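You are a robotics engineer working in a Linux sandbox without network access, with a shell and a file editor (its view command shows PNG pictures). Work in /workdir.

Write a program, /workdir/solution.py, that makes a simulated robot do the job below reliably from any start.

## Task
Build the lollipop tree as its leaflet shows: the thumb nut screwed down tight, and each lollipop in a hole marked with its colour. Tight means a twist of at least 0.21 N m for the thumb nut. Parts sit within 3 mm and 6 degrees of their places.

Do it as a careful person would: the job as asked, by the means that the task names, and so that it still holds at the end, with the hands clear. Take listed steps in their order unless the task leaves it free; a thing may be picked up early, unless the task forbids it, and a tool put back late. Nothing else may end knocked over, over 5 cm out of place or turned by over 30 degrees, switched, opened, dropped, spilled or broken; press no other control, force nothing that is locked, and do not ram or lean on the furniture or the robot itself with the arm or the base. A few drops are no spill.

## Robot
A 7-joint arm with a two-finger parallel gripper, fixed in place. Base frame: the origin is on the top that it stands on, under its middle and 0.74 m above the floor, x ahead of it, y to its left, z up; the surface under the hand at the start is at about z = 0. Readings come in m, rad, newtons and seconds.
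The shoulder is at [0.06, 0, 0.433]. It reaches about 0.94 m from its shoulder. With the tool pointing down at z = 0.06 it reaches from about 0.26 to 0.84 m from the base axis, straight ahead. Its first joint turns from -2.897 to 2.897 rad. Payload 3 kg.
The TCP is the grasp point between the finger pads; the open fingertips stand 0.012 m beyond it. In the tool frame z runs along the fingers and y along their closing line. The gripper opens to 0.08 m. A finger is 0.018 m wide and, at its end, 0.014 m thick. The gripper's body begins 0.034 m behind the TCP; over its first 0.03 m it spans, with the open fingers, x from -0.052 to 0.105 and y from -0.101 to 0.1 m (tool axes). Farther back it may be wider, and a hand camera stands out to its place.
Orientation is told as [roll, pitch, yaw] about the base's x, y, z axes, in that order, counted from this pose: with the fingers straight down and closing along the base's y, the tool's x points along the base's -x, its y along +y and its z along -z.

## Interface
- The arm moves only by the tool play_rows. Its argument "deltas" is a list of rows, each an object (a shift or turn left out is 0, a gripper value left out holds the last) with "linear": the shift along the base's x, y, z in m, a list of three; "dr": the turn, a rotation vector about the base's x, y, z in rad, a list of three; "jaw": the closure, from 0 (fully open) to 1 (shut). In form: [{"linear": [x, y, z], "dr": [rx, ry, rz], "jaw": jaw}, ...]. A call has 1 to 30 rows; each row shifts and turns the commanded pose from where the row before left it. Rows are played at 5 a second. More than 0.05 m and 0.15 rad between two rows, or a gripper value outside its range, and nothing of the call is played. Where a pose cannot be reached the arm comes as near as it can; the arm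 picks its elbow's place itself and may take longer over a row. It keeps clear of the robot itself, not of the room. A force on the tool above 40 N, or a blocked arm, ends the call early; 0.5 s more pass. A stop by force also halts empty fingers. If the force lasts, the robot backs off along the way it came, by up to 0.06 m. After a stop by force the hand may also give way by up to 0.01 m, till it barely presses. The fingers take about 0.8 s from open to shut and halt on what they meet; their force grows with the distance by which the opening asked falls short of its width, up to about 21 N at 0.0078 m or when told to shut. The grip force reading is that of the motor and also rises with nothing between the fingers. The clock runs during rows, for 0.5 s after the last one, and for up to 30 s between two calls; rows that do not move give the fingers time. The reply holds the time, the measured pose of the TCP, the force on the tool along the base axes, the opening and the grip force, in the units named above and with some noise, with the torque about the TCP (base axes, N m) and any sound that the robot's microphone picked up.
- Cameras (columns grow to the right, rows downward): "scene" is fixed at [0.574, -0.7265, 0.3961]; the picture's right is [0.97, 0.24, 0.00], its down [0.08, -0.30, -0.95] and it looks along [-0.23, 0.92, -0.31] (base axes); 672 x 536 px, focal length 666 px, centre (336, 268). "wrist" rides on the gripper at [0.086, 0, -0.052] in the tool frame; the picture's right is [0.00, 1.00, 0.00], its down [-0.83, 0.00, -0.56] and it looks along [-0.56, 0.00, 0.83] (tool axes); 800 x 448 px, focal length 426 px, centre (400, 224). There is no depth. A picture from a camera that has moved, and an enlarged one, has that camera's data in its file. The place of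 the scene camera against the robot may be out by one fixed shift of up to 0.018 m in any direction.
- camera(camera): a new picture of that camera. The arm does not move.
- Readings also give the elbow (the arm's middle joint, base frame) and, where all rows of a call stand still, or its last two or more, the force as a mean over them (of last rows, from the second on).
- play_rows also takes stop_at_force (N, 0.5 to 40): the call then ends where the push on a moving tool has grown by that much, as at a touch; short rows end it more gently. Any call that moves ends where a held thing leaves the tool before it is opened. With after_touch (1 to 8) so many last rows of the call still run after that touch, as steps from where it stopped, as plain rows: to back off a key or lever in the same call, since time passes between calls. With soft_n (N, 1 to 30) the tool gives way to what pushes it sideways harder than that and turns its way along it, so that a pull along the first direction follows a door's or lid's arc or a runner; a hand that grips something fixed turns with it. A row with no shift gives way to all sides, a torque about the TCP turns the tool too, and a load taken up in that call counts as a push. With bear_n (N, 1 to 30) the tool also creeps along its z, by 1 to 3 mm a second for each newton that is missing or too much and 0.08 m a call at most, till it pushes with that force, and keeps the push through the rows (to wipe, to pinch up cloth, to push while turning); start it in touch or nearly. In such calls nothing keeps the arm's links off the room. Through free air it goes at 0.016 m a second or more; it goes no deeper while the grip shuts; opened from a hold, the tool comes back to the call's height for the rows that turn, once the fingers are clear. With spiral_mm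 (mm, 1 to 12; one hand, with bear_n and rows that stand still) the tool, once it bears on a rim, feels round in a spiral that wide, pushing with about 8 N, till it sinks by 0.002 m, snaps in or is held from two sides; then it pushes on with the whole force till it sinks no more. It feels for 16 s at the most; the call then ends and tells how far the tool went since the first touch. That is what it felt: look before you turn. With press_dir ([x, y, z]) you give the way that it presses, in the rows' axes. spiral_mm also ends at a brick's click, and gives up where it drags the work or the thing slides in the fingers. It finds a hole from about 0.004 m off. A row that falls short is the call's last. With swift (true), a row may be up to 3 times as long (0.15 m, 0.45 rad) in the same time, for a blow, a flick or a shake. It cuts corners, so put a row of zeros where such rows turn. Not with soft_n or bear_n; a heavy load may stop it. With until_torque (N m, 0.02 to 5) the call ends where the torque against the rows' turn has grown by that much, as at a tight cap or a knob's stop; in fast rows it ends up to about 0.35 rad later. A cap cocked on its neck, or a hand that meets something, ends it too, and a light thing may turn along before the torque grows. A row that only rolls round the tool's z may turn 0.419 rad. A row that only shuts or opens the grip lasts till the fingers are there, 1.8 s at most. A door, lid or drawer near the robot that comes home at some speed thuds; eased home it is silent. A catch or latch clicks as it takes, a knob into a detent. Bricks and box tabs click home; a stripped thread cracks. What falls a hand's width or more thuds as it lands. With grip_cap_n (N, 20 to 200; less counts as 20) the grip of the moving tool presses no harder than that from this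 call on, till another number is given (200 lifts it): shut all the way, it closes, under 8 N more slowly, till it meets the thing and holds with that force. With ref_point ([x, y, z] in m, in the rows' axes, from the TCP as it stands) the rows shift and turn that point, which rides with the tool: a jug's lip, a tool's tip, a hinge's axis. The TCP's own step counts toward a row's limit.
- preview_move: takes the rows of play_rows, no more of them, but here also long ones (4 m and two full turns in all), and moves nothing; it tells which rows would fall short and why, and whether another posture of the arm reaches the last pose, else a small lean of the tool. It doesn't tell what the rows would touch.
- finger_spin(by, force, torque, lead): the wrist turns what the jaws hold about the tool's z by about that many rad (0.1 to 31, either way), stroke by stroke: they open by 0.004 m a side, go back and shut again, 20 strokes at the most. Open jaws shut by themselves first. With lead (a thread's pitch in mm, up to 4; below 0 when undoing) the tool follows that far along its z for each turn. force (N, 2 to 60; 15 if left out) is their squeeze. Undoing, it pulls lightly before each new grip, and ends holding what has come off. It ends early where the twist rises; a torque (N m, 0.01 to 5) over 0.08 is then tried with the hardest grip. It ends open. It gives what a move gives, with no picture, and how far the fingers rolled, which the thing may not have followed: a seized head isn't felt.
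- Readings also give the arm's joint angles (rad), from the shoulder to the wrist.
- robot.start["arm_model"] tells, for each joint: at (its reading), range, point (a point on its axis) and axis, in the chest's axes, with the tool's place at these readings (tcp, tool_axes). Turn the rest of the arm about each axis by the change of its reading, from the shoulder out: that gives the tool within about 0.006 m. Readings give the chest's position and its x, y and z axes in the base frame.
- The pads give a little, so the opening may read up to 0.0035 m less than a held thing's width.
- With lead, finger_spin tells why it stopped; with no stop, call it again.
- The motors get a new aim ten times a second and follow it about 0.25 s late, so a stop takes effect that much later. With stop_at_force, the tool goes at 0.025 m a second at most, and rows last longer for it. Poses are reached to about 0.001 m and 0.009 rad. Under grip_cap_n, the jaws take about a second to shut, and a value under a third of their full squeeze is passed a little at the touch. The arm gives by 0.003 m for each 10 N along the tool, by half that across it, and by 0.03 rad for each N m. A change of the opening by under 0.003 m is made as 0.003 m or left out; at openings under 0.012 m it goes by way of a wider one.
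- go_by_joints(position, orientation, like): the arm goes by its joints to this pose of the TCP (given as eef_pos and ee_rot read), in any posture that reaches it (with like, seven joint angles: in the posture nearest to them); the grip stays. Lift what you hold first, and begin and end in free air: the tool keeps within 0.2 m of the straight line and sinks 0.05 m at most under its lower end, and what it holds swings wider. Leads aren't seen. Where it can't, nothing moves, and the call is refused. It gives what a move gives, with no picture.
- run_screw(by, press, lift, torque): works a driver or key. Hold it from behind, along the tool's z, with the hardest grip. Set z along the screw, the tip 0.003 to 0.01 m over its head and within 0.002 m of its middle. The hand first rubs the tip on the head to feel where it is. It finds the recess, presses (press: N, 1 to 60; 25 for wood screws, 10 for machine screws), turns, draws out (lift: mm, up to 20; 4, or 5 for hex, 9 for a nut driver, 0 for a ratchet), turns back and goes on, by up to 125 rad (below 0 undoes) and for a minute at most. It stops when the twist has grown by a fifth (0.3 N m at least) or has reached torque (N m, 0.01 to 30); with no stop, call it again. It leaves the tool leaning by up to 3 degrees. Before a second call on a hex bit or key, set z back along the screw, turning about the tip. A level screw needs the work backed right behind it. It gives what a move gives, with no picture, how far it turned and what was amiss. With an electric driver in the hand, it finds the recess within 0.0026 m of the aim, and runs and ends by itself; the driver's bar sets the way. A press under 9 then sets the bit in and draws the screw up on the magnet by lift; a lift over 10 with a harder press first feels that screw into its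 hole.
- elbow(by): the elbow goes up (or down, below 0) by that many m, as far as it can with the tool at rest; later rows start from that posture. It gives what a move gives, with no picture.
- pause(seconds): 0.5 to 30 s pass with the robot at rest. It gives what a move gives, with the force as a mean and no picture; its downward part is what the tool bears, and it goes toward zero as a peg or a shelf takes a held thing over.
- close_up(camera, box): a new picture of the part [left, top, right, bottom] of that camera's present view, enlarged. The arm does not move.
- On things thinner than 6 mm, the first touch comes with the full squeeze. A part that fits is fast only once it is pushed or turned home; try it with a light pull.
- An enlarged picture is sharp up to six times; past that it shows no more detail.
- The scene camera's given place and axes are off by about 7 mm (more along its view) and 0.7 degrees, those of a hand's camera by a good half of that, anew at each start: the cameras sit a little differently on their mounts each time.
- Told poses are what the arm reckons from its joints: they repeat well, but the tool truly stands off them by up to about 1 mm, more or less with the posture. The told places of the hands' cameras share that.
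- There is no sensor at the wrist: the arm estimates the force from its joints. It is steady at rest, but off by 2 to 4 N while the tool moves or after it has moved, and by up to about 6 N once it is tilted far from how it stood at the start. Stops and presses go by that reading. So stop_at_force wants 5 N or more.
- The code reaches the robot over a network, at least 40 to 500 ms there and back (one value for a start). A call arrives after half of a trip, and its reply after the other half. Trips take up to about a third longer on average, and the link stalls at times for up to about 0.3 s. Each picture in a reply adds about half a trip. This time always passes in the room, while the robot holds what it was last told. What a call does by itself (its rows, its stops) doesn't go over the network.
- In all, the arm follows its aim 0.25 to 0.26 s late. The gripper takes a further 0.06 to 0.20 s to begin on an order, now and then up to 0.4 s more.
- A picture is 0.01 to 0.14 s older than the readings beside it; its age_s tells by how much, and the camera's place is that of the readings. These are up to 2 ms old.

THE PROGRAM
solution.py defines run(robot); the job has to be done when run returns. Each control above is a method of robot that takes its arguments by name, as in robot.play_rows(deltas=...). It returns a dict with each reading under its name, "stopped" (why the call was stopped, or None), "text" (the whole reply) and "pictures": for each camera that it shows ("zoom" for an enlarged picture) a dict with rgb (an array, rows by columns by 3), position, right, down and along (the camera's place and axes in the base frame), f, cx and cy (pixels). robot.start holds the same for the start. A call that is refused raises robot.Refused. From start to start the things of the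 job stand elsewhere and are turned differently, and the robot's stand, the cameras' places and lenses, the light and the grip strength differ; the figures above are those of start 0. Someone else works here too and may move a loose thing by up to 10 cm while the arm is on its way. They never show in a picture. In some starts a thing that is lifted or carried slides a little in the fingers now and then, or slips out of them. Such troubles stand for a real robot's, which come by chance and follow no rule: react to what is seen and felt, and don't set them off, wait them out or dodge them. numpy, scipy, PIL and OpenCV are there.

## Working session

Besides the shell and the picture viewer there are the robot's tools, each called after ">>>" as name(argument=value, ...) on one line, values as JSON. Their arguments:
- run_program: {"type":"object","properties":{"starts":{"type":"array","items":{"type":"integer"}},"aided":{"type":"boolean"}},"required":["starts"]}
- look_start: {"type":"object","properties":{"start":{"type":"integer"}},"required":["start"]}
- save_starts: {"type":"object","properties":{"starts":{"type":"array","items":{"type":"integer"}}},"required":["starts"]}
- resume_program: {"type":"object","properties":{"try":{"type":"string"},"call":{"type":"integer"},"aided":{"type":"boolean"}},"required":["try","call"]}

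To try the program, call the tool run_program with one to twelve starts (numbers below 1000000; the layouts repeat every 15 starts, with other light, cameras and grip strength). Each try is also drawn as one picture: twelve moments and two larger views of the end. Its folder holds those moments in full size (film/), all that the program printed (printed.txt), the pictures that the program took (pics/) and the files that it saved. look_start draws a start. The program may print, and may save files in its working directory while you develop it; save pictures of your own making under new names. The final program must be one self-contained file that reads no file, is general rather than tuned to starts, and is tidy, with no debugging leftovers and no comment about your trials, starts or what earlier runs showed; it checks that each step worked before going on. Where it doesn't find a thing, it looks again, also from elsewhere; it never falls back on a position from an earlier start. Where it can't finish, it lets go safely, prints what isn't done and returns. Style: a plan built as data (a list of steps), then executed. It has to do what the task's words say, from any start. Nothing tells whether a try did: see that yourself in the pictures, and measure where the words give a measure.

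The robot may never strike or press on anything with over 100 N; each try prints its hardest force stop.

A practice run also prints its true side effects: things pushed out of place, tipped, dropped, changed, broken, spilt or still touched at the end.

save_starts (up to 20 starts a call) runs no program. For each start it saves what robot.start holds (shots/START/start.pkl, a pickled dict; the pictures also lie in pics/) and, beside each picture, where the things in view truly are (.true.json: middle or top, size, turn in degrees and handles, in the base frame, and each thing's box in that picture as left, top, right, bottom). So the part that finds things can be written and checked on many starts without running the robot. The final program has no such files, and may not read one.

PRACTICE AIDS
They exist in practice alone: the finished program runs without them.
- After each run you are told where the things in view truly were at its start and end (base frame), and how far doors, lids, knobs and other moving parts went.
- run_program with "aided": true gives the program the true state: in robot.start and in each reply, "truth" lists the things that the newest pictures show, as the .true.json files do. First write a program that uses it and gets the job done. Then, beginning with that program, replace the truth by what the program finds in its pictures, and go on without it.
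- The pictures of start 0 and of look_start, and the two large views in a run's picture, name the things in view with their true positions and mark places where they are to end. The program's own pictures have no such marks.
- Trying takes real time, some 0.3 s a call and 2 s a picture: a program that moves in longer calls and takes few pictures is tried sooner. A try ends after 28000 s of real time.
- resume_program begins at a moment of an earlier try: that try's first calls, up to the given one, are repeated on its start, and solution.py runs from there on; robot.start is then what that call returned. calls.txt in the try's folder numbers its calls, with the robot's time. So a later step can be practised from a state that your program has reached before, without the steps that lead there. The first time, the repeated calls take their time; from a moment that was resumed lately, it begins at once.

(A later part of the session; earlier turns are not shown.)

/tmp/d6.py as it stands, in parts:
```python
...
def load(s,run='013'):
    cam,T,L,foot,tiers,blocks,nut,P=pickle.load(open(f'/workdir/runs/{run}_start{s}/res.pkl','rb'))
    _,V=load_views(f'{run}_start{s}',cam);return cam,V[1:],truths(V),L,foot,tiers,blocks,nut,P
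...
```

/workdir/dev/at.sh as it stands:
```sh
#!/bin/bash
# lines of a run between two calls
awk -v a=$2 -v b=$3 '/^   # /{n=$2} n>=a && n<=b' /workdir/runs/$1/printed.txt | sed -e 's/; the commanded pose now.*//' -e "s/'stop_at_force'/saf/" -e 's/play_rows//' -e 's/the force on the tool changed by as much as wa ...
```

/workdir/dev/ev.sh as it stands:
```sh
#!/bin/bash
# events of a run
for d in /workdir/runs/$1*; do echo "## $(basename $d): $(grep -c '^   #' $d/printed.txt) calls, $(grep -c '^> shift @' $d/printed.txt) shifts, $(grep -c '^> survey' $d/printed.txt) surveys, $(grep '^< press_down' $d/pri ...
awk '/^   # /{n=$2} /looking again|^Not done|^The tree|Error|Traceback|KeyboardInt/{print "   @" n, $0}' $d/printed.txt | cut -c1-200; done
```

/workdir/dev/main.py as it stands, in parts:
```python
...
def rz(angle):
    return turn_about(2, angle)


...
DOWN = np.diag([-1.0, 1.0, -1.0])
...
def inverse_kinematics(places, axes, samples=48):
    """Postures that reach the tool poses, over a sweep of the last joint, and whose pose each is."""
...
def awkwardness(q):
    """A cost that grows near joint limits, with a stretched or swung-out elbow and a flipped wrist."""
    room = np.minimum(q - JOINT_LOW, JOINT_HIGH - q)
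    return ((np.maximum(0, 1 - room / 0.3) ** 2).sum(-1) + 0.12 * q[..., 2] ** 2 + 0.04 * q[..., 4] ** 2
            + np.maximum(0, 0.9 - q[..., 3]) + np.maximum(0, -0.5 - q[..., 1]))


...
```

>>> run_program(starts=[16,20,24])

```text
start 16: the program ran to its end; ended at 1073 s after 535 calls; force stops 0; side effects: none; picture: runs/016_start16/film.png
truly, at the start (base frame, m): lollipop tree foot middle [0.224, -0.268, 0.079], turned -80.0 degrees; large tier middle [0.24, -0.068, 0.03], turned -96.0 degrees; small tier middle [0.037, -0.453, 0.025], turned -178.0 degrees; red lollipop middle [0.245, -0.441, 0.008], turned -35.0 degrees; yellow lollipop middle [0.422, 0.085, 0.008], turned 103.0 degrees; red lollipop middle [0.399, -0.356, 0.008], turned -11.0 degrees; yellow lollipop middle [0.112, -0.628, 0.009], turned -14.0 degrees; red lollipop middle [0.391, -0.222, 0.008], turned 94.0 degrees; yellow lollipop middle [0.424, -0.617, 0.008], turned -67.0 degrees; red lollipop middle [0.509, 0.051, 0.008], turned 54.0 degrees; yellow lollipop middle [0.241, -0.716, 0.008], turned -111.0 degrees; green lollipop middle [0.182, -0.548, 0.008], turned -48.0 degrees; green lollipop middle [0.507, -0.523, 0.009], turned 12.0 degrees; green lollipop middle [0.248, -0.336, 0.008], turned 87.0 degrees; green lollipop middle [0.287, 0.086, 0.009], turned 158.0 degrees; thumb nut middle [0.187, -0.433, 0.013], turned 22.0 degrees
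truly, at the end (base frame, m): lollipop tree foot middle [0.263, -0.337, 0.079], turned -80.0 degrees; large tier middle [0.263, -0.337, 0.065], turned -170.0 degrees; small tier middle [0.263, -0.337, 0.12], turned -170.0 degrees; red lollipop middle [0.341, -0.322, 0.085], turned -138.0 degrees; yellow lollipop middle [0.308, -0.272, 0.085], turned 22.0 degrees; red lollipop middle [0.249, -0.259, 0.085], turned 119.0 degrees; yellow lollipop middle [0.328, -0.382, 0.085], turned 151.0 degrees; red lollipop middle [0.188, -0.351, 0.085], turned -135.0 degrees; yellow lollipop middle [0.198, -0.292, 0.085], turned -174.0 degrees; red lollipop middle [0.279, -0.414, 0.085], turned -110.0 degrees; yellow lollipop middle [0.219, -0.401, 0.085], turned -114.0 degrees; green lollipop middle [0.233, -0.313, 0.145], turned -15.0 degrees; green lollipop middle [0.24, -0.37, 0.145], turned -111.0 degrees; green lollipop middle [0.287, -0.304, 0.145], turned -82.0 degrees; green lollipop middle [0.295, -0.357, 0.145], turned 30.0 degrees; thumb nut middle [0.263, -0.337, 0.158], turned -65.0 degrees
 # 513 camera
   # 514 go_by_joints {} t1038 [0.4144 0.0918 0.3483] F [-0.6  2.1 -2.1] g 0.042 
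   # 515 camera
   # 516 go_by_joints {} t1044 [0.4036 0.1312 0.3301] F [-0.2  0.4 -1.9] g 0.042 
   # 517 go_by_joints {} t1046 [0.4039 0.1645 0.3233] F [ 0.5  0.2 -1.1] g 0.042 
   # 518 go_by_joints {} t1048 [0.4156 0.1867 0.3227] F [ 0.2  0.  -0.4] g 0.042 
   # 519 camera
   # 520 go_by_joints {} t1050 [0.4815 0.0243 0.3558] F [ 0.6  1.1 -1.6] g 0.042 
   # 521 go_by_joints {} t1052 [ 0.5044 -0.1977  0.3163] F [-0.6  0.2  0.2] g 0.042 
   # 522 camera
   # 523 go_by_joints {} t1054 [ 0.4256 -0.3077  0.4033] F [-0.3  0.2 -0.4] g 0.042 
   # 524 go_by_joints {} t1056 [ 0.5263 -0.5206  0.3217] F [-0.4  0.5 -0.9] g 0.042 
   # 525 camera
   # 526 go_by_joints {} t1058 [ 0.4313 -0.5672  0.3128] F [-1.5 -0.3 -1.8] g 0.042 
   # 527 go_by_joints {} t1061 [ 0.3521 -0.5867  0.3126] F [-0.1  0.7 -2.7] g 0.042 
   # 528 go_by_joints {} t1063 [ 0.2937 -0.5706  0.3022] F [-0.2  0.8 -2.4] g 0.042 
   # 529 camera
   # 530 go_by_joints {} t1066 [ 0.2918 -0.2412  0.302 ] F [-1.2  1.1 -2.4] g 0.042 
   # 531 camera
   # 532 go_by_joints {} t1068 [ 0.3247 -0.1132  0.2926] F [-0.1 -0.6 -2.6] g 0.042 
   # 533 go_by_joints {} t1071 [0.321 0.028 0.285] F [ 0.5 -0.3 -0.7] g 0.042 
   # 534 go_by_joints {} t1073 [0.2786 0.1678 0.286 ] F [-0.4  0.7 -2.1] g 0.042 
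   # 535 camera
< survey  11.9s
      foot [ 0.2632 -0.3376  0.    ] yaw-79.9 tilt0.0
      large tier [ 0.2632 -0.3376  0.035 ] yaw-79.9 tilt0.0
      small tier [ 0.2634 -0.3374  0.095 ] yaw-80.0 tilt0.0
      wide block [ 0.3256 -0.5208  0.    ] yaw-89.9 tilt0.0
      long block [ 0.3903 -0.06    0.    ] yaw-89.9 tilt0.0
      red [ 0.2491 -0.2568  0.1179]>[ 0.007 -0.064 -0.998]
      red [ 0.3426 -0.321   0.1184]>[-0.046 -0.039 -0.998]
      red [ 0.28   -0.4156  0.1179]>[-0.041  0.028 -0.999]
      red [ 0.1878 -0.3511  0.1183]>[-0.005 -0.001 -1.   ]
      yellow [ 0.1969 -0.2911  0.1186]>[ 0.04  -0.031 -0.999]
      yellow [ 0.3088 -0.271   0.1185]>[-0.02  -0.043 -0.999]
      yellow [ 0.3307 -0.3842  0.1182]>[-0.055  0.033 -0.998]
      yellow [ 0.2192 -0.4033  0.119 ]>[-0.001  0.031 -1.   ]
      green [ 0.2339 -0.3116  0.1786]>[-0.02  -0.049 -0.999]
      green [ 0.2884 -0.3034  0.1776]>[-0.04  -0.037 -0.998]
      green [ 0.2396 -0.3721  0.1782]>[ 0.025  0.045 -0.999]
      green [ 0.295  -0.3555  0.1774]>[-0.006 -0.048 -0.999]
      nut [ 0.2632 -0.3376  0.1451] yaw0.0 tilt0.0
> abandon @535
The tree is built.

start 20: the program ran to its end; ended at 1181 s after 590 calls; force stops 0; side effects: none; picture: runs/016_start20/film.png
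truly, at the start (base frame, m): lollipop tree foot middle [0.455, 0.004, 0.079], turned 127.0 degrees; large tier middle [0.246, 0.094, 0.03], turned -33.0 degrees; small tier middle [0.468, -0.397, 0.025], turned -68.0 degrees; red lollipop middle [0.869, -0.178, 0.008], turned -26.0 degrees; yellow lollipop middle [0.539, 0.083, 0.008], turned -64.0 degrees; red lollipop middle [0.649, -0.034, 0.008], turned 47.0 degrees; yellow lollipop middle [0.354, -0.241, 0.008], turned -53.0 degrees; red lollipop middle [0.311, -0.127, 0.008], turned -120.0 degrees; yellow lollipop middle [0.802, -0.264, 0.008], turned 10.0 degrees; red lollipop middle [0.183, 0.355, 0.008], turned 176.0 degrees; yellow lollipop middle [0.503, -0.098, 0.008], turned 65.0 degrees; green lollipop middle [0.794, -0.168, 0.008], turned -44.0 degrees; green lollipop middle [0.581, -0.337, 0.008], turned -84.0 degrees; green lollipop middle [0.726, -0.098, 0.009], turned 12.0 degrees; green lollipop middle [0.377, 0.358, 0.009], turned -106.0 degrees; thumb nut middle [0.495, -0.265, 0.013], turned 17.0 degrees
truly, at the end (base frame, m): lollipop tree foot middle [0.455, 0.004, 0.079], turned 127.0 degrees; large tier middle [0.455, 0.004, 0.065], turned -143.0 degrees; small tier middle [0.455, 0.004, 0.12], turned -143.0 degrees; red lollipop middle [0.393, -0.044, 0.085], turned -142.0 degrees; yellow lollipop middle [0.378, 0.016, 0.085], turned 135.0 degrees; red lollipop middle [0.518, 0.05, 0.085], turned 0.0 degrees; yellow lollipop middle [0.466, 0.082, 0.085], turned 60.0 degrees; red lollipop middle [0.503, -0.057, 0.085], turned -46.0 degrees; yellow lollipop middle [0.531, -0.009, 0.085], turned -67.0 degrees; red lollipop middle [0.409, 0.068, 0.085], turned 75.0 degrees; yellow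 lollipop middle [0.443, -0.075, 0.085], turned -74.0 degrees; green lollipop middle [0.459, 0.044, 0.145], turned 106.0 degrees; green lollipop middle [0.416, 0.012, 0.145], turned 112.0 degrees; green lollipop middle [0.448, -0.036, 0.145], turned -128.0 degrees; green lollipop middle [0.495, -0.001, 0.145], turned -31.0 degrees; thumb nut middle [0.455, 0.004, 0.158], turned 53.0 degrees
0.5] g 0.0424 
   # 567 go_by_joints {} t1148 [ 0.3587 -0.195   0.3478] F [0.1 0.4 2. ] g 0.0424 
   # 568 camera
   # 569 go_by_joints {} t1149 [0.2429 0.0383 0.3164] F [0.1 0.5 2.1] g 0.0424 
   # 570 camera
   # 571 go_by_joints {} t1152 [0.3376 0.2508 0.3479] F [-0.3 -1.4  0.3] g 0.0424 
   # 572 camera
   # 573 go_by_joints {} t1158 [0.4561 0.2497 0.317 ] F [0.5 1.  2. ] g 0.0424 
   # 574 camera
   # 575 go_by_joints {} t1160 [0.504  0.1822 0.298 ] F [-1.2  0.1  0.9] g 0.0424 
   # 576 go_by_joints {} t1162 [0.5611 0.117  0.2999] F [-0.7  0.1  0.3] g 0.0424 
   # 577 go_by_joints {} t1165 [0.6212 0.0608 0.3208] F [-2.7  0.5 -0.9] g 0.0424 
   # 578 go_by_joints {} t1166 [0.6613 0.0479 0.3165] F [-2.3  1.  -0.7] g 0.0424 
   # 579 camera
   # 580 go_by_joints {} t1168 [ 0.8101 -0.1108  0.3461] F [-1.2  1.2 -0.7] g 0.0424 
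   # 581 go_by_joints {} t1169 [ 0.8656 -0.1571  0.3378] F [-2.   1.2 -0.4] g 0.0424 
   # 582 camera
   # 583 go_by_joints {} t1171 [ 0.6593 -0.4971  0.3232] F [-0.7  0.6 -0.7] g 0.0424 
   # 584 camera
   # 585 go_by_joints {} t1174 [ 0.5661 -0.4009  0.3488] F [-0.4 -0.5 -0.9] g 0.0424 
   # 586 go_by_joints {} t1176 [ 0.4266 -0.2626  0.3228] F [-0.6 -0.9 -0.2] g 0.0424 
   # 587 camera
   # 588 go_by_joints {} t1178 [0.3983 0.0912 0.2926] F [-0.1  0.5  0.8] g 0.0424 
   # 589 go_by_joints {} t1181 [0.189  0.2214 0.3014] F [-2.6  0.6 -0.4] g 0.0424 
   # 590 camera
< survey  12.8s
      foot [0.4549 0.0046 0.    ] yaw36.9 tilt0.0
      large tier [0.4549 0.0046 0.035 ] yaw36.9 tilt0.0
      small tier [0.4553 0.0049 0.095 ] yaw37.0 tilt0.0
      wide block [ 0.6336 -0.1727  0.    ] yaw-44.9 tilt0.0
      long block [0.3532 0.1986 0.    ] yaw-45.0 tilt0.0
      red [ 0.5048 -0.0555  0.1188]>[-0.046 -0.019 -0.999]
      red [0.5196 0.0504 0.1194]>[-0.04   0.005 -0.999]
      red [0.4088 0.0704 0.1191]>[-0.002 -0.053 -0.999]
      red [ 0.3928 -0.0459  0.1192]>[ 0.007  0.053 -0.999]
      yellow [ 0.5312 -0.011   0.1186]>[-0.001  0.061 -0.998]
      yellow [ 0.4435 -0.0763  0.1189]>[ 0.007  0.059 -0.998]
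      yellow [0.4667 0.0851 0.1188]>[-0.013 -0.054 -0.998]
      yellow [0.3775 0.0165 0.1193]>[ 0.015 -0.013 -1.   ]
      green [ 0.4473 -0.0377  0.1789]>[ 0.033  0.062 -0.998]
      green [ 0.4982 -0.0006  0.179 ]>[-0.066  0.002 -0.998]
      green [0.4145 0.0142 0.1786]>[ 0.04  -0.052 -0.998]
      green [0.4575 0.0456 0.1796]>[ 0.038 -0.039 -0.999]
      nut [0.4549 0.0046 0.145 ] yaw0.0 tilt0.0
> abandon @590
The tree is built.

start 24: the program ran to its end; ended at 2787 s after 1335 calls; force stops 1, the hardest at 40 N; side effects: none; picture: runs/016_start24/film.png
truly, at the start (base frame, m): lollipop tree foot middle [0.303, -0.22, 0.079], turned 82.0 degrees; large tier middle [0.25, -0.03, 0.03], turned -91.0 degrees; small tier middle [0.113, -0.38, 0.025], turned 77.0 degrees; red lollipop middle [0.363, -0.65, 0.008], turned -84.0 degrees; yellow lollipop middle [0.476, 0.135, 0.008], turned 55.0 degrees; red lollipop middle [0.491, -0.396, 0.009], turned -50.0 degrees; yellow lollipop middle [0.479, -0.22, 0.008], turned -36.0 degrees; red lollipop middle [0.094, -0.248, 0.008], turned -175.0 degrees; yellow lollipop middle [0.198, -0.185, 0.008], turned -107.0 degrees; red lollipop middle [0.35, 0.12, 0.009], turned -136.0 degrees; yellow lollipop middle [0.412, -0.323, 0.008], turned -95.0 degrees; green lollipop middle [0.492, -0.451, 0.047], turned -25.0 degrees; green lollipop middle [0.224, -0.585, 0.009], turned -95.0 degrees; green lollipop middle [0.241, -0.332, 0.008], turned -48.0 degrees; green lollipop middle [0.408, -0.264, 0.008], turned -70.0 degrees; thumb nut middle [0.098, -0.524, 0.013], turned -156.0 degrees
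truly, at the end (base frame, m): lollipop tree foot middle [0.314, -0.074, 0.079], turned 50.0 degrees; large tier middle [0.314, -0.074, 0.065], turned -130.0 degrees; small tier middle [0.314, -0.074, 0.12], turned 50.0 degrees; red lollipop middle [0.364, -0.013, 0.085], turned 45.0 degrees; yellow lollipop middle [0.321, -0.149, 0.085], turned -74.0 degrees; red lollipop middle [0.373, -0.126, 0.085], turned 32.0 degrees; yellow lollipop middle [0.237, -0.082, 0.085], turned -179.0 degrees; red lollipop middle [0.257, -0.025, 0.085], turned 141.0 degrees; yellow lollipop middle [0.308, 0.006, 0.085], turned 36.0 degrees; red lollipop middle [0.262, -0.131, 0.085], turned 89.0 degrees; yellow lollipop middle [0.39, -0.068, 0.085], turned 44.0 degrees; green lollipop middle [0.351, -0.07, 0.145], turned -135.0 degrees; green lollipop middle [0.318, -0.114, 0.145], turned -53.0 degrees; green lollipop middle [0.309, -0.034, 0.145], turned 45.0 degrees; green lollipop middle [0.274, -0.079, 0.145], turned 90.0 degrees; thumb nut middle [0.314, -0.074, 0.158], turned -40.0 degrees
7 -1.6  0.5] g 0.0423 
   # 1314 camera
   # 1315 go_by_joints {} t2752 [ 0.4654 -0.5383  0.3481] F [ 0.2  0.3 -0.7] g 0.0423 
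   # 1316 camera
   # 1317 go_by_joints {} t2755 [ 0.2805 -0.644   0.3348] F [ 1.1  1.6 -1.3] g 0.0423 
   # 1318 go_by_joints {} t2758 [ 0.1652 -0.622   0.348 ] F [-0.4  2.1  1.4] g 0.0423 
   # 1319 camera
   # 1320 go_by_joints {} t2764 [ 0.1587 -0.659   0.3281] F [-0.7  2.5  1.3] g 0.0423 
   # 1321 go_by_joints {} t2766 [ 0.1582 -0.6912  0.3197] F [ 0.6  2.1 -0.8] g 0.0423 
   # 1322 go_by_joints {} t2769 [ 0.1654 -0.7179  0.3231] F [ 0.4 -0.4 -1.3] g 0.0423 
   # 1323 camera
   # 1324 go_by_joints {} t2772 [ 0.2912 -0.3333  0.316 ] F [-1.2 -2.  -0.8] g 0.0423 
   # 1325 camera
   # 1326 go_by_joints {} t2775 [0.3397 0.1223 0.3016] F [ 2.6  0.  -1.8] g 0.0423 
   # 1327 camera
   # 1328 go_by_joints {} t2778 [0.5644 0.1173 0.3345] F [ 1.  -0.7 -2.5] g 0.0423 
   # 1329 camera
   # 1330 go_by_joints {} t2781 [ 0.3987 -0.2426  0.3247] F [ 2.1  0.8 -0.9] g 0.0423 
   # 1331 go_by_joints {} t2782 [ 0.5508 -0.3343  0.3167] F [ 0.9  1.1 -0.9] g 0.0423 
   # 1332 camera
   # 1333 go_by_joints {} t2785 [ 0.5473 -0.544   0.3439] F [ 1.  -0.5 -1.4] g 0.0423 
   # 1334 go_by_joints {} t2786 [ 0.5501 -0.6233  0.3377] F [ 1.1 -1.3 -1.1] g 0.0423 
   # 1335 camera
< survey  13.8s
      foot [ 0.3139 -0.0741  0.    ] yaw-40.4 tilt0.0
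      large tier [ 0.3139 -0.0741  0.035 ] yaw-40.4 tilt0.0
      wide block [ 0.375  -0.4703  0.    ] yaw-90.0 tilt0.0
      long block [ 0.4398 -0.0099  0.    ] yaw-90.0 tilt0.0
      red [ 0.2598 -0.1307  0.1183]>[ 0.054 -0.026 -0.998]
      red [ 0.2591 -0.0264  0.1189]>[-0.049  0.028 -0.998]
      red [ 0.3647 -0.0109  0.1187]>[-0.012 -0.056 -0.998]
      red [ 0.3729 -0.1285  0.1182]>[-0.004  0.059 -0.998]
      yellow [0.3084 0.0076 0.1184]>[-0.008 -0.062 -0.998]
      yellow [ 0.3902 -0.0677  0.1184]>[ 0.006 -0.001 -1.   ]
      yellow [ 0.2356 -0.0842  0.1195]>[ 0.02   0.049 -0.999]
      yellow [ 0.3221 -0.148   0.1185]>[-0.024 -0.035 -0.999]
      green [ 0.3081 -0.0328  0.179 ]>[ 0.008 -0.069 -0.998]
      green [ 0.3183 -0.1169  0.1783]>[-0.076  0.031 -0.997]
      green [ 0.2726 -0.0809  0.1782]>[ 0.028  0.138 -0.99 ]
      green [ 0.3506 -0.0699  0.1779]>[-0.006 -0.001 -1.   ]
      nut [ 0.3139 -0.0741  0.1447] yaw0.0 tilt0.0
> abandon @1335
Not done: the small tier on the post; green lollipop 1 in its hole; green lollipop 2 in its hole; green lollipop 3 in its hole; green lollipop 4 in its hole
```

```bash
cd /workdir; dev/ev.sh 016; cat /tmp/s1.txt | cut -c1-150
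```

```text
## 016_start16: 535 calls, 6 shifts, 5 surveys, 2 misses
   @79 room round the foot: the red lollipop is not where it was; looking again
   @291 red lollipop 1 in its hole: the hand was stopped on its way out; looking again
   @439 yellow lollipop 3 in its hole: the yellow lollipop is not where it was; looking again
   @535 The tree is built.
## 016_start20: 590 calls, 7 shifts, 7 surveys, 11 misses
   @80 the small tier on the post: the small tier is not where it was; looking again
   @169 green lollipop 1 in its hole: the green lollipop did not find its hole; looking again
   @516 yellow lollipop 4 in its hole: the yellow lollipop is not where it was; looking again
   @533 yellow lollipop 4 in its hole: the yellow lollipop is not where it was; looking again
   @555 yellow lollipop 4 in its hole: the yellow lollipop is not where it was; looking again
   @590 The tree is built.
## 016_start24: 1335 calls, 10 shifts, 25 surveys, 37 misses
   @118 the thumb nut tight: the large tier is not where it was; looking again
   @133 the parts found: the arm was stopped on its way; looking again
   @341 red lollipop 4 in its hole: the red lollipop is not where it was; looking again
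   @357 green lollipop 4 in its hole: there is no way to take the green lollipop; looking again
   @386 the small tier on the post: the small tier was not found; looking again
   @499 yellow lollipop 1 in its hole: the yellow lollipop did not find its hole; looking again
   @583 yellow lollipop 1 in its hole: the yellow lollipop did not find its hole; looking again
   @618 the small tier on the post: the small tier was not found; looking again
   @767 yellow lollipop 4 in its hole: the yellow lollipop did not find its hole; looking again
   @795 green lollipop 3 in its hole: the green lollipop is not where it was; looking again
   @871 yellow lollipop 4 in its hole: the yellow lollipop did not find its hole; looking again
   @894 green lollipop 4 in its hole: there is no way to take the green lollipop; looking again
   @909 green lollipop 4 in its hole: there is no way to take the green lollipop; looking again
   @938 the small tier on the post: the small tier was not found; looking again
   @985 yellow lollipop 4 in its hole: there is no way to fit the yellow lollipop; looking again
   @1050 yellow lollipop 4 in its hole: there is no way to fit the yellow lollipop; looking again
   @1086 the small tier on the post: the small tier was not found; looking again
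   @1108 green lollipop 3 in its hole: the hand met something on its way in; looking again
   @1139 the small tier on the post: the small tier was not found; looking again
   @1154 green lollipop 4 in its hole: there is no way to take the green lollipop; looking again
   @1183 the small tier on the post: the small tier was not found; looking again
   @1198 green lollipop 4 in its hole: there is no way to take the green lollipop; looking again
   @1248 green lollipop 4 in its hole: there is no way to take the green lollipop; looking again
   @1335 Not done: the small tier on the post; green lollipop 1 in its hole; green lollipop 2 in its hole; green lollipop 3 in its hole; green lollipop 4 in its hole
The tree is built.
1 ok shift 6 surv 0 high 2 worst 0.86 slide 1 noway 0 calls 238 57s
The tree is built.
11 ok shift 6 surv 0 high 5 worst 6.53 slide 0 noway 0 calls 219 105s
The tree is built.
2 ok shift 7 surv 0 high 3 worst 1.44 slide 1 noway 0 calls 238 79s
The tree is built.
4 ok shift 10 surv 0 high 3 worst 1.24 slide 0 noway 0 calls 256 94s
The tree is built.
7 ok shift 5 surv 0 high 4 worst 1.1 slide 0 noway 0 calls 210 51s
room round the foot: there is no free way; looking again
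The tree is built.
9 ok shift 6 surv 1 high 2 worst 3.96 slide 0 noway 1 calls 221 57s
The tree is built.
14 ok shift 6 surv 0 high 3 worst 0.897 slide 1 noway 0 calls 229 53s
The tree is built.
15 ok shift 9 surv 0 high 3 worst 1.41 slide 0 noway 0 calls 251 93s
numpy/linalg/_linalg.py:2431: RuntimeWarning: invalid v
  r = _umath_linalg.det(a, signature=signature)
Traceback (most recent call last):
  File "/workdir/dev/sim.py", line 72, in <module>
    for s in map(int,sys.argv[2:]): simulate(s,int(sys.argv[1]))
                                    ~~~~~~~~^^^^^^^^^^^^^^^^^^^^
  File "/workdir/dev/sim.py", line 63, in simulate
    try: M.run(R)
         ~~~~~^^^
  File "/workdir/dev/main.py", line 2348, in run
    step.act(bench)
    ~~~~~~~~^^^^^^^
  File "/workdir/dev/main.py", line 2151, in place_foot
    return slide_foot(bench, site)
  File "/workdir/dev/sim.py", line 55, in slide_foot
    return ORIG['slide_foot'](b,site)
           ~~~~~~~~~~~~~~~~~~^^^^^^^^
  File "/workdir/dev/main.py", line 2130, in slide_foot
    take(bench, replace(visit, loaded=replace(visit.loaded, shifts=np.array([0 * lift, lift]))))
    ~~~~^^^^^^^^^^^^^^^^^^^^^^^^^^^^^^^^^^^^^^^^^^^^^^^^^^^^^^^^^^^^^^^^^^^^^^^^^^^^^^^^^^^^^^^^
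  File "/workdir/dev/sim.py", line 43, in take
    return ORIG['take'](b,v)
           ~~~~~~~~~~~~^^^^^
  File "/workdir/dev/main.py", line 1979, in take
    arm, seen = bench.arm, approach(bench, visit)
                           ~~~~~~~~^^^^^^^^^^^^^^
  File "/workdir/dev/main.py", line 1974, in approach
    come_in(bench, visit.empty, *tool_poses(seen.place, seen.axes, visit.held.place, visit.held.axes))
    ~~~~~~~^^^^^^^^^^^^^^^^^^^^^^^^^^^^^^^^^^^^^^^^^^^^^^^^^^^^^^^^^^^^^^^^^^^^^^^^^^^^^^^^^^^^^^^^^^^
  File "/workdir/dev/main.py", line 1951, in come_in
    if not arm.move(np.vstack([corners, goal]), axes, stop_at_force=8) or norm(arm.place - goal) < 0.003:
           ~~~~~~~~^^^^^^^^^^^^^^^^^^^^^^^^^^^^^^^^^^^^^^^^^^^^^^^^^^^
  File "/workdir/dev/main.py", line 563, in move
    return any(self.play(rows[k:k + 30], **options) for k in range(0, len(rows), 30))
  File "/workdir/dev/main.py", line 563, in <genexpr>
    return any(self.play(rows[k:k + 30], **options) for k in range(0, len(rows), 30))
               ~~~~~~~~~^^^^^^^^^^^^^^^^^^^^^^^^^^^
  File "/workdir/dev/main.py", line 548, in play
    reply = self.call("play_rows", deltas=rows, **options)
  File "/workdir/dev/main.py", line 539, in call
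    reply = getattr(self.robot, control)(**arguments)
  File "/workdir/dev/fake.py", line 16, in play_rows
    p=p+r.get('linear',0);R=turned(r.get('dr',(0,0,0)))@R;s.q=settle(s.q,p,R)
                                                              ~~~~~~^^^^^^^^^
  File "/workdir/dev/main.py", line 196, in settle
    error = np.concatenate([place - frames[-1][0], 0.3 * turn_between(frames[-1][1], axes)])
                                                         ~~~~~~~~~~~~^^^^^^^^^^^^^^^^^^^^^
  File "/workdir/dev/main.py", line 112, in turn_between
    return Rotation.from_matrix(end @ np.swapaxes(start, -1, -2)).as_rotvec()
           ~~~~~~~~~~~~~~~~~~~~^^^^^^^^^^^^^^^^^^^^^^^^^^^^^^^^^^
  File "scipy/spatial/transform/_rotation.pyx", line 1159, in scipy.spatial.transform._rotation.Rotation.from_matrix
numpy.linalg.LinAlgError: SVD did not converge
```

View /workdir/runs/016_start24/film.png

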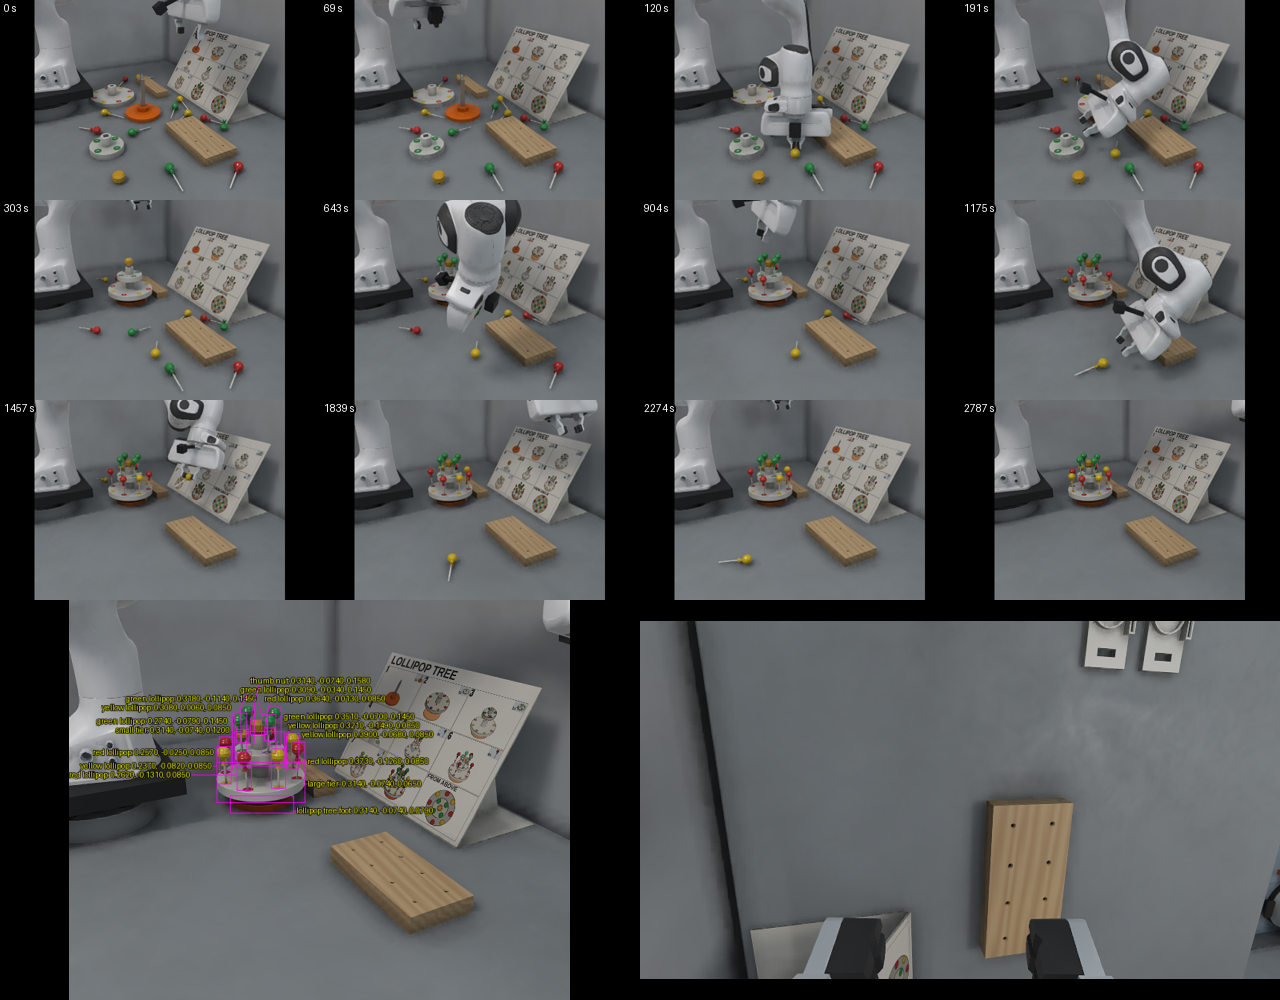

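```bash
cd /workdir; grep -n -E '^(=====|> slide|< better|> shift)' runs/016_start24/printed.txt | head -16 | cut -c1-150; dev/at.sh 016_start24 100 140 200
```

```text
1:===== the parts found @0
50:===== room round the foot @28
52:> shift @28 green [ 0.4303 -0.2398  0.0129] c0.3 gap42 a-75 f0 off[0 0 3] legs1/1
76:===== room round the foot @40
78:> shift @40 yellow [ 0.1738 -0.1613  0.0129] c1.7 gap22 a90 f0 off[-40   0   8] legs1/1
105:===== room round the foot @55
107:> shift @55 yellow [ 0.4837 -0.1878  0.0129] c2.1 gap42 a-105 f45 off[0 0 5] legs1/1
131:===== room round the foot @68
132:===== the foot within reach @68
142:===== the large tier on the post @71
175:===== the small tier on the post @87
208:===== the thumb nut tight @103
240:===== the parts found @118
258:===== the parts found @133
295:===== the thumb nut tight @149
321:===== green lollipop 1 in its hole @160
   # 100  {saf: 10, 'rows': 19} t211 [ 0.3035 -0.2203  0.1338] F [0.7 1.8 1.8] g 0.031 stopped in row 19: touch
< press_down -0.0005 0.0s
> let_go @100 small tier [ 0.3026 -0.2205  0.095 ] c0.0 gap60 a122 f0 off[-32   0  21] legs1/1 small tier [ 0.3026 -0.2205  0.095 ] yaw-8.3 tilt0.0
   # 101  {'rows': 1, 'jaw': 0.25} t212 [ 0.3031 -0.2207  0.1338] F [0.9 1.8 0.7] g 0.06 
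   # 102  {'rows': 4} t214 [ 0.3622 -0.2296  0.171 ] F [1.4 2.5 1.7] g 0.06 
   # 103 camera
> follow_tree @103 small tier [ 0.3026 -0.2205  0.095 ] yaw-8.3 tilt0.0
> look_again @103 small tier [ 0.3026 -0.2205  0.095 ] yaw-8.3 tilt0.0
< look_again small tier [ 0.3031 -0.2203  0.0956] yaw-8.6 tilt0.0 0.0s
< follow_tree small tier [ 0.3031 -0.2203  0.0956] yaw-8.6 tilt0.0 0.0s
===== the thumb nut tight @103
> take @103 nut [ 0.0973 -0.5241  0.    ] c1.1 gap52 a180 f0 off[ 0  0 16] legs1/1
> approach @103 nut [ 0.0973 -0.5241  0.    ] c1.1 gap52 a180 f0 off[ 0  0 16] legs1/1
   # 104  {'rows': 1, 'jaw': 0.35} t216 [ 0.362  -0.2297  0.1709] F [1.3 2.6 1.8] g 0.052 
   # 105 go_by_joints {} t218 [ 0.3557 -0.3695  0.2288] F [-0.8  1.2 -1.8] g 0.052 
   # 106 go_by_joints {} t220 [ 0.0968 -0.5245  0.0854] F [-0.2  2.7  0.5] g 0.052 
   # 107 camera
> look_again @107 nut [ 0.0973 -0.5241  0.    ] yaw0.0 tilt0.0
< look_again nut [ 0.0977 -0.524   0.    ] yaw0.0 tilt0.0 0.0s
   # 108  {saf: 8, 'rows': 3} t224 [ 0.0979 -0.5244  0.0166] F [-0.1  0.5 -0.4] g 0.052 
< approach nut [ 0.0977 -0.524   0.    ] yaw0.0 tilt0.0 0.3s
   # 109  {'rows': 1, 'jaw': 1.0} t226 [ 0.098  -0.5243  0.0165] F [-0.1  0.5 -0.5] g 0.0304 
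   # 110  {'rows': 5} t227 [ 0.0979 -0.5238  0.0963] F [-0.9  0.9 -1.5] g 0.0304 
> carry @110
   # 111 go_by_joints {} t230 [ 0.2775 -0.3794  0.1698] F [-0.9  0.8  0.3] g 0.0304 
   # 112 go_by_joints {} t233 [ 0.3031 -0.2204  0.2039] F [ 1.4  0.  -0.1] g 0.0304 
< carry nut [ 0.3031 -0.2203  0.145 ] c1.3 gap52 a180 f0 off[ 0  0 16] legs2/1 0.8s
   # 113 camera
> follow_tree @113 small tier [ 0.3031 -0.2203  0.095 ] yaw-8.6 tilt0.0
> look_again @113 small tier [ 0.3031 -0.2203  0.095 ] yaw-8.6 tilt0.0
< look_again small tier [ 0.3027 -0.2203  0.095 ] yaw-8.6 tilt0.0 0.0s
< follow_tree small tier [ 0.3027 -0.2203  0.095 ] yaw-8.6 tilt0.0 0.0s
   # 114  {saf: 8, 'rows': 1} t235 [ 0.3029 -0.2201  0.1807] F [ 0.9  1.3 -0.6] g 0.0304 
> press_down @114 [ 0.3026 -0.2203  0.1609] 0.002
   # 115  {saf: 6, 'rows': 13} t237 [ 0.3037 -0.22    0.1688] F [1.8 3.1 0.7] g 0.0304 stopped in row 8: touch
< press_down 0.0073 0.0s
   # 116 finger_spin {'by': 31, 'force': 15, 'torque': 0.3, 'lead': 1.25} t241 [ 0.2989 -0.2179  0.1689] F [-0.2  0.1 -8.7] g 0.0307 stopped: the force on the tool passed its limit at 40 N (the readin
   # 117  {'rows': 4} t243 [ 0.2981 -0.2169  0.2293] F [ -0.2   1.2 -20.7] g 0.0304 
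   # 118 camera
> follow_tree @118 large tier [ 0.3027 -0.2203  0.035 ] yaw-8.6 tilt0.0
> look_again @118 large tier [ 0.3027 -0.2203  0.035 ] yaw-8.6 tilt0.0
the thumb nut tight: the large tier is not where it was; looking again
===== the parts found @118
> survey @118
   # 119 go_by_joints {} t245 [ 0.4352 -0.2968  0.351 ] F [  0.8  -0.6 -20.9] g 0.0304 
   # 120 go_by_joints {} t247 [ 0.3915 -0.3034  0.2496] F [  1.4   1.9 -20.8] g 0.03 
   # 121 go_by_joints {} t250 [ 0.4254 -0.2926  0.3479] F [ -0.7   3.  -20.1] g 0.0298 
   # 122 camera
   # 123 go_by_joints {} t253 [ 0.4105 -0.451   0.3252] F [ -0.2   2.3 -20.8] g 0.0298 
   # 124 go_by_joints {} t255 [ 0.4651 -0.5381  0.3475] F [  1.3  -0.7 -20.7] g 0.0295 
   # 125 camera
   # 126 go_by_joints {} t258 [ 0.2613 -0.6485  0.3346] F [ -0.1   1.2 -22.3] g 0.0295 
   # 127 go_by_joints {} t260 [ 0.165  -0.6232  0.3483] F [  1.2   2.8 -19.3] g 0.0293 
   # 128 camera
   # 129 go_by_joints {} t263 [ 0.1733 -0.4884  0.3819] F [  1.6   3.  -19.4] g 0.0293 
   # 130 go_by_joints {} t265 [ 0.1655 -0.2922  0.3488] F [ -1.4   1.3 -19.7] g 0.0293 
   # 131 camera
   # 132 go_by_joints {} t268 [ 0.3136 -0.0782  0.3463] F [  1.2   1.2 -21.2] g 0.0293 
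   # 133 go_by_joints {} t269 [ 0.3164 -0.0702  0.3524] F [-0.1  2.6 -1. ] g 0.0 heard: thud | stopped: the held thing left the tool; the commanded pose is now the measured one
the parts found: the arm was stopped on its way; looking again
===== the parts found @133
> survey @133
   # 134 go_by_joints {} t272 [ 0.4253 -0.2913  0.348 ] F [-0.8  3.7  0.5] g 0.0 
   # 135 camera
   # 136 go_by_joints {} t275 [ 0.41   -0.4496  0.325 ] F [-0.8  0.6 -2. ] g 0.0 
   # 137 go_by_joints {} t277 [ 0.4655 -0.5375  0.3484] F [ 0.2 -0.5 -1.1] g 0.0 
   # 138 camera
   # 139 go_by_joints {} t280 [ 0.2636 -0.6469  0.335 ] F [ 0.8  1.1 -0.2] g 0.0 
   # 140 go_by_joints {} t282 [ 0.1648 -0.6214  0.3488] F [0.7 2.3 1.8] g 0.0 
```

```bash
cd /workdir; grep -h 'finger_spin' runs/016_*/printed.txt runs/014*/printed.txt runs/01[0-3]*/printed.txt runs/00*/printed.txt| cut -c1-520; python - <<'E'
import pickle,numpy as np
np.set_printoptions(precision=3,suppress=True,linewidth=200)
L=pickle.load(open('/workdir/runs/016_start24/log.pkl','rb'))
for k in (112,115,116,117): print(k,L[k][2]['joint angles'],L[k][2]['ee_rot'],L[k][2]['moment'])
print(L[116][2]['text'])
for s in (16,20):
  L=pickle.load(open(f'/workdir/runs/016_start{s}/log.pkl','rb'))
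  for k,(n,a,r) in enumerate(L):
    if n=='finger_spin': print(s,k,L[k-1][2].get('joint angles'),r['joint angles'])
E
```

```text
   # 169 finger_spin {'by': 31, 'force': 15, 'torque': 0.3, 'lead': 1.25} t392 [ 0.2643 -0.3364  0.1644] F [ 0.5  0.  -0.3] g 0.0479 fingers rolled: 17.279 | strokes: 7
   # 170 finger_spin {'by': 31, 'force': 15, 'torque': 0.3, 'lead': 1.25} t454 [ 0.2643 -0.3364  0.1614] F [ 0.3  0.7 -0.4] g 0.0473 fingers rolled: 15.708 | strokes: 6
   # 171 finger_spin {'by': 31, 'force': 15, 'torque': 0.3, 'lead': 1.25} t490 [ 0.2641 -0.3369  0.1602] F [ 0.3  1.2 -1.4] g 0.0473 fingers rolled: 4.992 | strokes: 4 | stopped: the twist at the wrist rose to the torque asked for
   # 124 finger_spin {'by': 31, 'force': 15, 'torque': 0.3, 'lead': 1.25} t297 [0.455  0.0041 0.1641] F [ 0.  -0.3 -1.8] g 0.0473 fingers rolled: 17.104 | strokes: 6
   # 125 finger_spin {'by': 31, 'force': 15, 'torque': 0.3, 'lead': 1.25} t362 [0.4556 0.0047 0.1597] F [0.3 0.1 0. ] g 0.0473 fingers rolled: 15.882 | strokes: 6
   # 126 finger_spin {'by': 31, 'force': 15, 'torque': 0.3, 'lead': 1.25} t400 [0.4544 0.0045 0.1581] F [-0.6 -0.2  0.4] g 0.0473 fingers rolled: 4.817 | strokes: 4 | stopped: the twist at the wrist rose to the torque asked for
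   # 116 finger_spin {'by': 31, 'force': 15, 'torque': 0.3, 'lead': 1.25} t241 [ 0.2989 -0.2179  0.1689] F [-0.2  0.1 -8.7] g 0.0307 stopped: the force on the tool passed its limit at 40 N (the readings are from after the stop); the commanded pose is now the measured one | fingers rolled: 0.367 | strokes: 1
   # 156 finger_spin {'by': 31, 'force': 15, 'torque': 0.3, 'lead': 1.25} t380 [ 0.3133 -0.0738  0.1672] F [ 0.7 -0.6 -1.1] g 0.0479 fingers rolled: 17.453 | strokes: 7
   # 157 finger_spin {'by': 31, 'force': 15, 'torque': 0.3, 'lead': 1.25} t445 [ 0.3127 -0.0737  0.1661] F [ 0.7  0.9 -0.6] g 0.0473 fingers rolled: 15.708 | strokes: 6
   # 158 finger_spin {'by': 31, 'force': 15, 'torque': 0.3, 'lead': 1.25} t492 [ 0.3136 -0.0737  0.1652] F [0.7 1.6 0.1] g 0.0473 fingers rolled: 4.538 | strokes: 5 | stopped: the twist at the wrist rose to the torque asked for
   # 140 finger_spin {'by': 31, 'force': 15, 'torque': 0.3, 'lead': 1.25} t322 [ 0.4078 -0.0308  0.1687] F [-0.3  0.4  0.4] g 0.0474 fingers rolled: 17.802 | strokes: 7
   # 141 finger_spin {'by': 31, 'force': 15, 'torque': 0.3, 'lead': 1.25} t387 [ 0.4079 -0.0309  0.1661] F [ 0.4  2.2 -0.6] g 0.0474 fingers rolled: 15.708 | strokes: 6
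   # 142 finger_spin {'by': 31, 'force': 15, 'torque': 0.3, 'lead': 1.25} t433 [ 0.4083 -0.0308  0.1659] F [-0.9 -0.1  0. ] g 0.0474 fingers rolled: 6.353 | strokes: 5 | stopped: the twist at the wrist rose to the torque asked for
   # 58 finger_spin {'by': 31, 'lead': 1.25, 'torque': 0.3, 'force': 15} clock: 124.3 | eef_pos: [0.4079, -0.0306, 0.1657] | ee_rot: [-0.002, -0.005, -2.626] | ft_force: [0.8, -0.6, -0.9] | mean force: [0.9, -0.53, -0.79] | moment: [0.02, 0.02, -0.06] | finger_gap: 0.0474 | grip_force: 0.0 | joint angles: [0.874, 0.188, -0.799, 2.829, 0.628, 0.229, 2.093] | fingers rolled: 18.326 | strokes: 7
   # 60 finger_spin {'by': 31, 'lead': 1.25, 'torque': 0.3, 'force': 15} clock: 187.8 | eef_pos: [0.408, -0.0305, 0.1633] | ee_rot: [-0.01, -0.012, -2.632] | ft_force: [-1.1, 0.6, -0.6] | mean force: [-0.37, 0.71, -1.14] | moment: [-0.18, -0.16, -0.1] | finger_gap: 0.0474 | grip_force: 0.0 | joint angles: [0.852, 0.197, -0.78, 2.82, 0.635, 0.241, 2.091] | fingers rolled: 15.708 | strokes: 6
   # 62 finger_spin {'by': 31, 'lead': 1.25, 'torque': 0.3, 'force': 15} clock: 223.8 | eef_pos: [0.4081, -0.0305, 0.1627] | ee_rot: [0.005, 0.014, 0.68] | ft_force: [1.0, -0.4, -1.3] | mean force: [1.14, -0.18, -1.01] | moment: [0.04, 0.06, -0.1] | finger_gap: 0.0474 | grip_force: 0.0 | joint angles: [0.106, 0.126, -0.168, 2.855, 0.087, 0.176, -0.826] | fingers rolled: 3.648 | strokes: 4 | stopped: the twist at the wrist rose to the torque asked for
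112 [-2.677, 0.318, 1.719, 2.894, -0.843, 0.426, -0.504] [-0.004, -0.002, 0.349] [0.24, 0.02, -0.03]
115 [-2.08, 0.23, 1.112, 2.868, -0.892, 0.265, -0.454] [-0.002, -0.002, 0.347] [-0.26, 0.08, 0.14]
116 [-1.979, 0.157, 1.04, 2.904, -0.716, 0.204, -0.079] [0.0, -0.003, -0.159] [-0.05, 0.12, -0.07]
117 [-2.859, 0.49, 1.887, 2.906, -0.911, 0.6, 0.04] [-0.002, -0.002, -0.159] [-0.01, 0.03, -0.08]
clock: 240.8
eef_pos: [0.2989, -0.2179, 0.1689]
ee_rot: [0.0, -0.003, -0.159]
ft_force: [-0.2, 0.1, -8.7]
moment: [-0.05, 0.12, -0.07]
finger_gap: 0.0307
grip_force: 20.8
joint angles: [-1.979, 0.157, 1.04, 2.904, -0.716, 0.204, -0.079]
elbow: [0.089, -0.111, 0.7388]
chest position: [0.0001, 0.0001, 0.4329]
chest axes: [[1.0, 0.0, -0.0001], [0.0, 1.0, 0.0001], [0.0001, -0.0001, 1.0]]
stops so far: 1, the hardest at 40 N
stopped: the force on the tool passed its limit at 40 N (the readings are from after the stop); the commanded pose is now the measured one
fingers rolled: 0.367
strokes: 1
16 169 [-0.967, 0.173, -0.051, 2.733, 0.03, 0.236, 0.873] [-0.147, 0.286, -0.731, 2.688, 0.717, 0.305, 1.95]
16 170 [-0.147, 0.286, -0.731, 2.688, 0.717, 0.305, 1.95] [-0.099, 0.316, -0.757, 2.679, 0.813, 0.305, 1.897]
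16 171 [-0.099, 0.316, -0.757, 2.679, 0.813, 0.305, 1.897] [-0.515, 0.234, -0.415, 2.714, 0.417, 0.229, 0.08]
20 124 [-0.098, 0.182, 0.091, 2.724, -0.087, 0.237, 1.122] [0.614, 0.232, -0.503, 2.704, 0.492, 0.262, 2.093]
20 125 [0.614, 0.232, -0.503, 2.704, 0.492, 0.262, 2.093] [0.92, 0.323, -0.744, 2.67, 0.801, 0.311, 2.068]
20 126 [0.92, 0.323, -0.744, 2.67, 0.801, 0.311, 2.068] [0.314, 0.223, -0.244, 2.719, 0.264, 0.209, 0.209]
```

```bash
cd /workdir; export OMP_NUM_THREADS=1 OPENBLAS_NUM_THREADS=1; python - <<'E'
import pickle,numpy as np,sys
sys.path.insert(0,'/workdir/dev')
from main import *
np.set_printoptions(precision=3,suppress=True,linewidth=200)
L=pickle.load(open('/workdir/runs/016_start24/log.pkl','rb'))
for k in list(range(110,120))+list(range(150,161)):
    n,a,r=L[k]
    if 'eef_pos' in r: print(k,n,np.array(r['joint angles']),np.array(r['eef_pos']),r['ft_force'],a.get('like') and np.array(a['like']))
# drift on still rows
D=[]
for s in (16,20,24):
  L=pickle.load(open(f'/workdir/runs/016_start{s}/log.pkl','rb'));last=None
  for k,(n,a,r) in enumerate(L):
    if isinstance(r,dict) and 'joint angles' in r:
        q=np.array(r['joint angles'])
        if n=='play_rows' and list(a['deltas'][0])==['jaw']: D.append((np.abs(q-last).max(),s,k,last[2],q[2]))
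        last=q
print(np.array(sorted(D)[-5:]))
for z in (.161,.17,.204):
    q,o=inverse_kinematics(np.array([[.303,-.22,z]]),(rz(.349)@DOWN)[None],200);a=awkwardness(q);k=np.argsort(a)[:1];print(z,q[k],a[k]); k=np.argsort(np.abs(q[:,2]))[:1];print('   ',q[k],a[k])
E
```

```text
110 play_rows [-1.524  0.602  0.019  2.243 -0.04   0.3    1.147] [ 0.098 -0.524  0.096] [-0.9, 0.9, -1.5] None
111 go_by_joints [-2.056  0.414  0.846  2.576 -0.337  0.342  0.25 ] [ 0.278 -0.379  0.17 ] [-0.9, 0.8, 0.3] [-2.114  0.445  0.888  2.572 -0.416  0.352  0.302]
112 go_by_joints [-2.677  0.318  1.719  2.894 -0.843  0.426 -0.504] [ 0.303 -0.22   0.204] [1.4, 0.0, -0.1] [-2.704  0.287  1.757  2.9   -0.791  0.404 -0.542]
114 play_rows [-2.313  0.208  1.363  2.89  -0.791  0.286 -0.531] [ 0.303 -0.22   0.181] [0.9, 1.3, -0.6] None
115 play_rows [-2.08   0.23   1.112  2.868 -0.892  0.265 -0.454] [ 0.304 -0.22   0.169] [1.8, 3.1, 0.7] None
116 finger_spin [-1.979  0.157  1.04   2.904 -0.716  0.204 -0.079] [ 0.299 -0.218  0.169] [-0.2, 0.1, -8.7] None
117 play_rows [-2.859  0.49   1.887  2.906 -0.911  0.6    0.04 ] [ 0.298 -0.217  0.229] [-0.2, 1.2, -20.7] None
119 go_by_joints [-2.751  0.447  1.965  2.634 -0.59   0.389  0.255] [ 0.435 -0.297  0.351] [0.8, -0.6, -20.9] [-2.779  0.425  1.992  2.647 -0.53   0.358  0.206]
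150 play_rows [ 1.045 -0.106 -0.543  2.405 -0.607  1.223 -0.731] [0.465 0.122 0.348] [-0.2, -1.8, -0.5] None
151 go_by_joints [ 0.955 -0.075 -1.031  2.368 -1.717  0.346  0.002] [ 0.627 -0.028  0.392] [1.9, 0.4, 2.5] [ 0.98  -0.076 -1.055  2.368 -1.71   0.349 -0.012]
152 go_by_joints [ 0.545 -0.005 -1.23   2.344 -2.71  -0.534  0.595] [ 0.414 -0.192  0.33 ] [0.0, 0.3, 1.5] [ 0.916 -0.047 -1.568  2.331 -2.812 -0.525  0.707]
153 go_by_joints [ 0.962  0.173 -1.356  2.618 -2.798 -0.513  0.878] [ 0.313 -0.074  0.238] [-0.2, 1.4, -0.5] [ 0.919  0.14  -1.294  2.613 -2.862 -0.507  0.953]
155 play_rows [ 0.394  0.325 -0.876  2.67  -2.368 -0.358  0.374] [ 0.313 -0.074  0.169] [0.6, 1.0, -1.4] None
156 finger_spin [ 0.742  0.565 -1.267  2.782 -1.843 -0.569  1.607] [ 0.313 -0.074  0.167] [0.7, -0.6, -1.1] None
157 finger_spin [ 0.761  0.578 -1.281  2.798 -1.808 -0.571  1.592] [ 0.313 -0.074  0.166] [0.7, 0.9, -0.6] None
158 finger_spin [ 0.14   0.284 -0.572  2.63  -2.604 -0.304 -1.019] [ 0.314 -0.074  0.165] [0.7, 1.6, 0.1] None
159 play_rows [ 0.726  0.157 -1.11   2.621 -2.817 -0.464 -0.759] [ 0.314 -0.073  0.225] [-0.1, 1.3, 0.0] None
[[   0.007   24.     218.       0.15     0.15 ]
 [   0.01    24.    1219.       0.653    0.658]
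 [   0.011   16.     307.      -0.15    -0.154]
 [   0.014   24.      56.      -0.244   -0.234]
 [   0.015   16.     454.      -0.129   -0.136]]
0.161 [[ 0.669  0.362 -1.118  2.824  1.143  0.358 -1.89 ]] [0.288]
    [[-0.748  0.096  0.01   2.927 -0.008  0.118 -1.079]] [0.405]
0.17 [[-2.36   0.538  1.307  2.814 -1.276  0.543 -0.212]] [0.337]
    [[-0.761  0.055  0.023  2.934 -0.008  0.153 -1.079]] [0.434]
0.204 [[ 1.133  1.145 -1.52   2.817  1.474  1.152 -2.002]] [0.438]
    [[-0.714 -0.098 -0.025  2.95  -0.008  0.289 -1.079]] [0.51]
```

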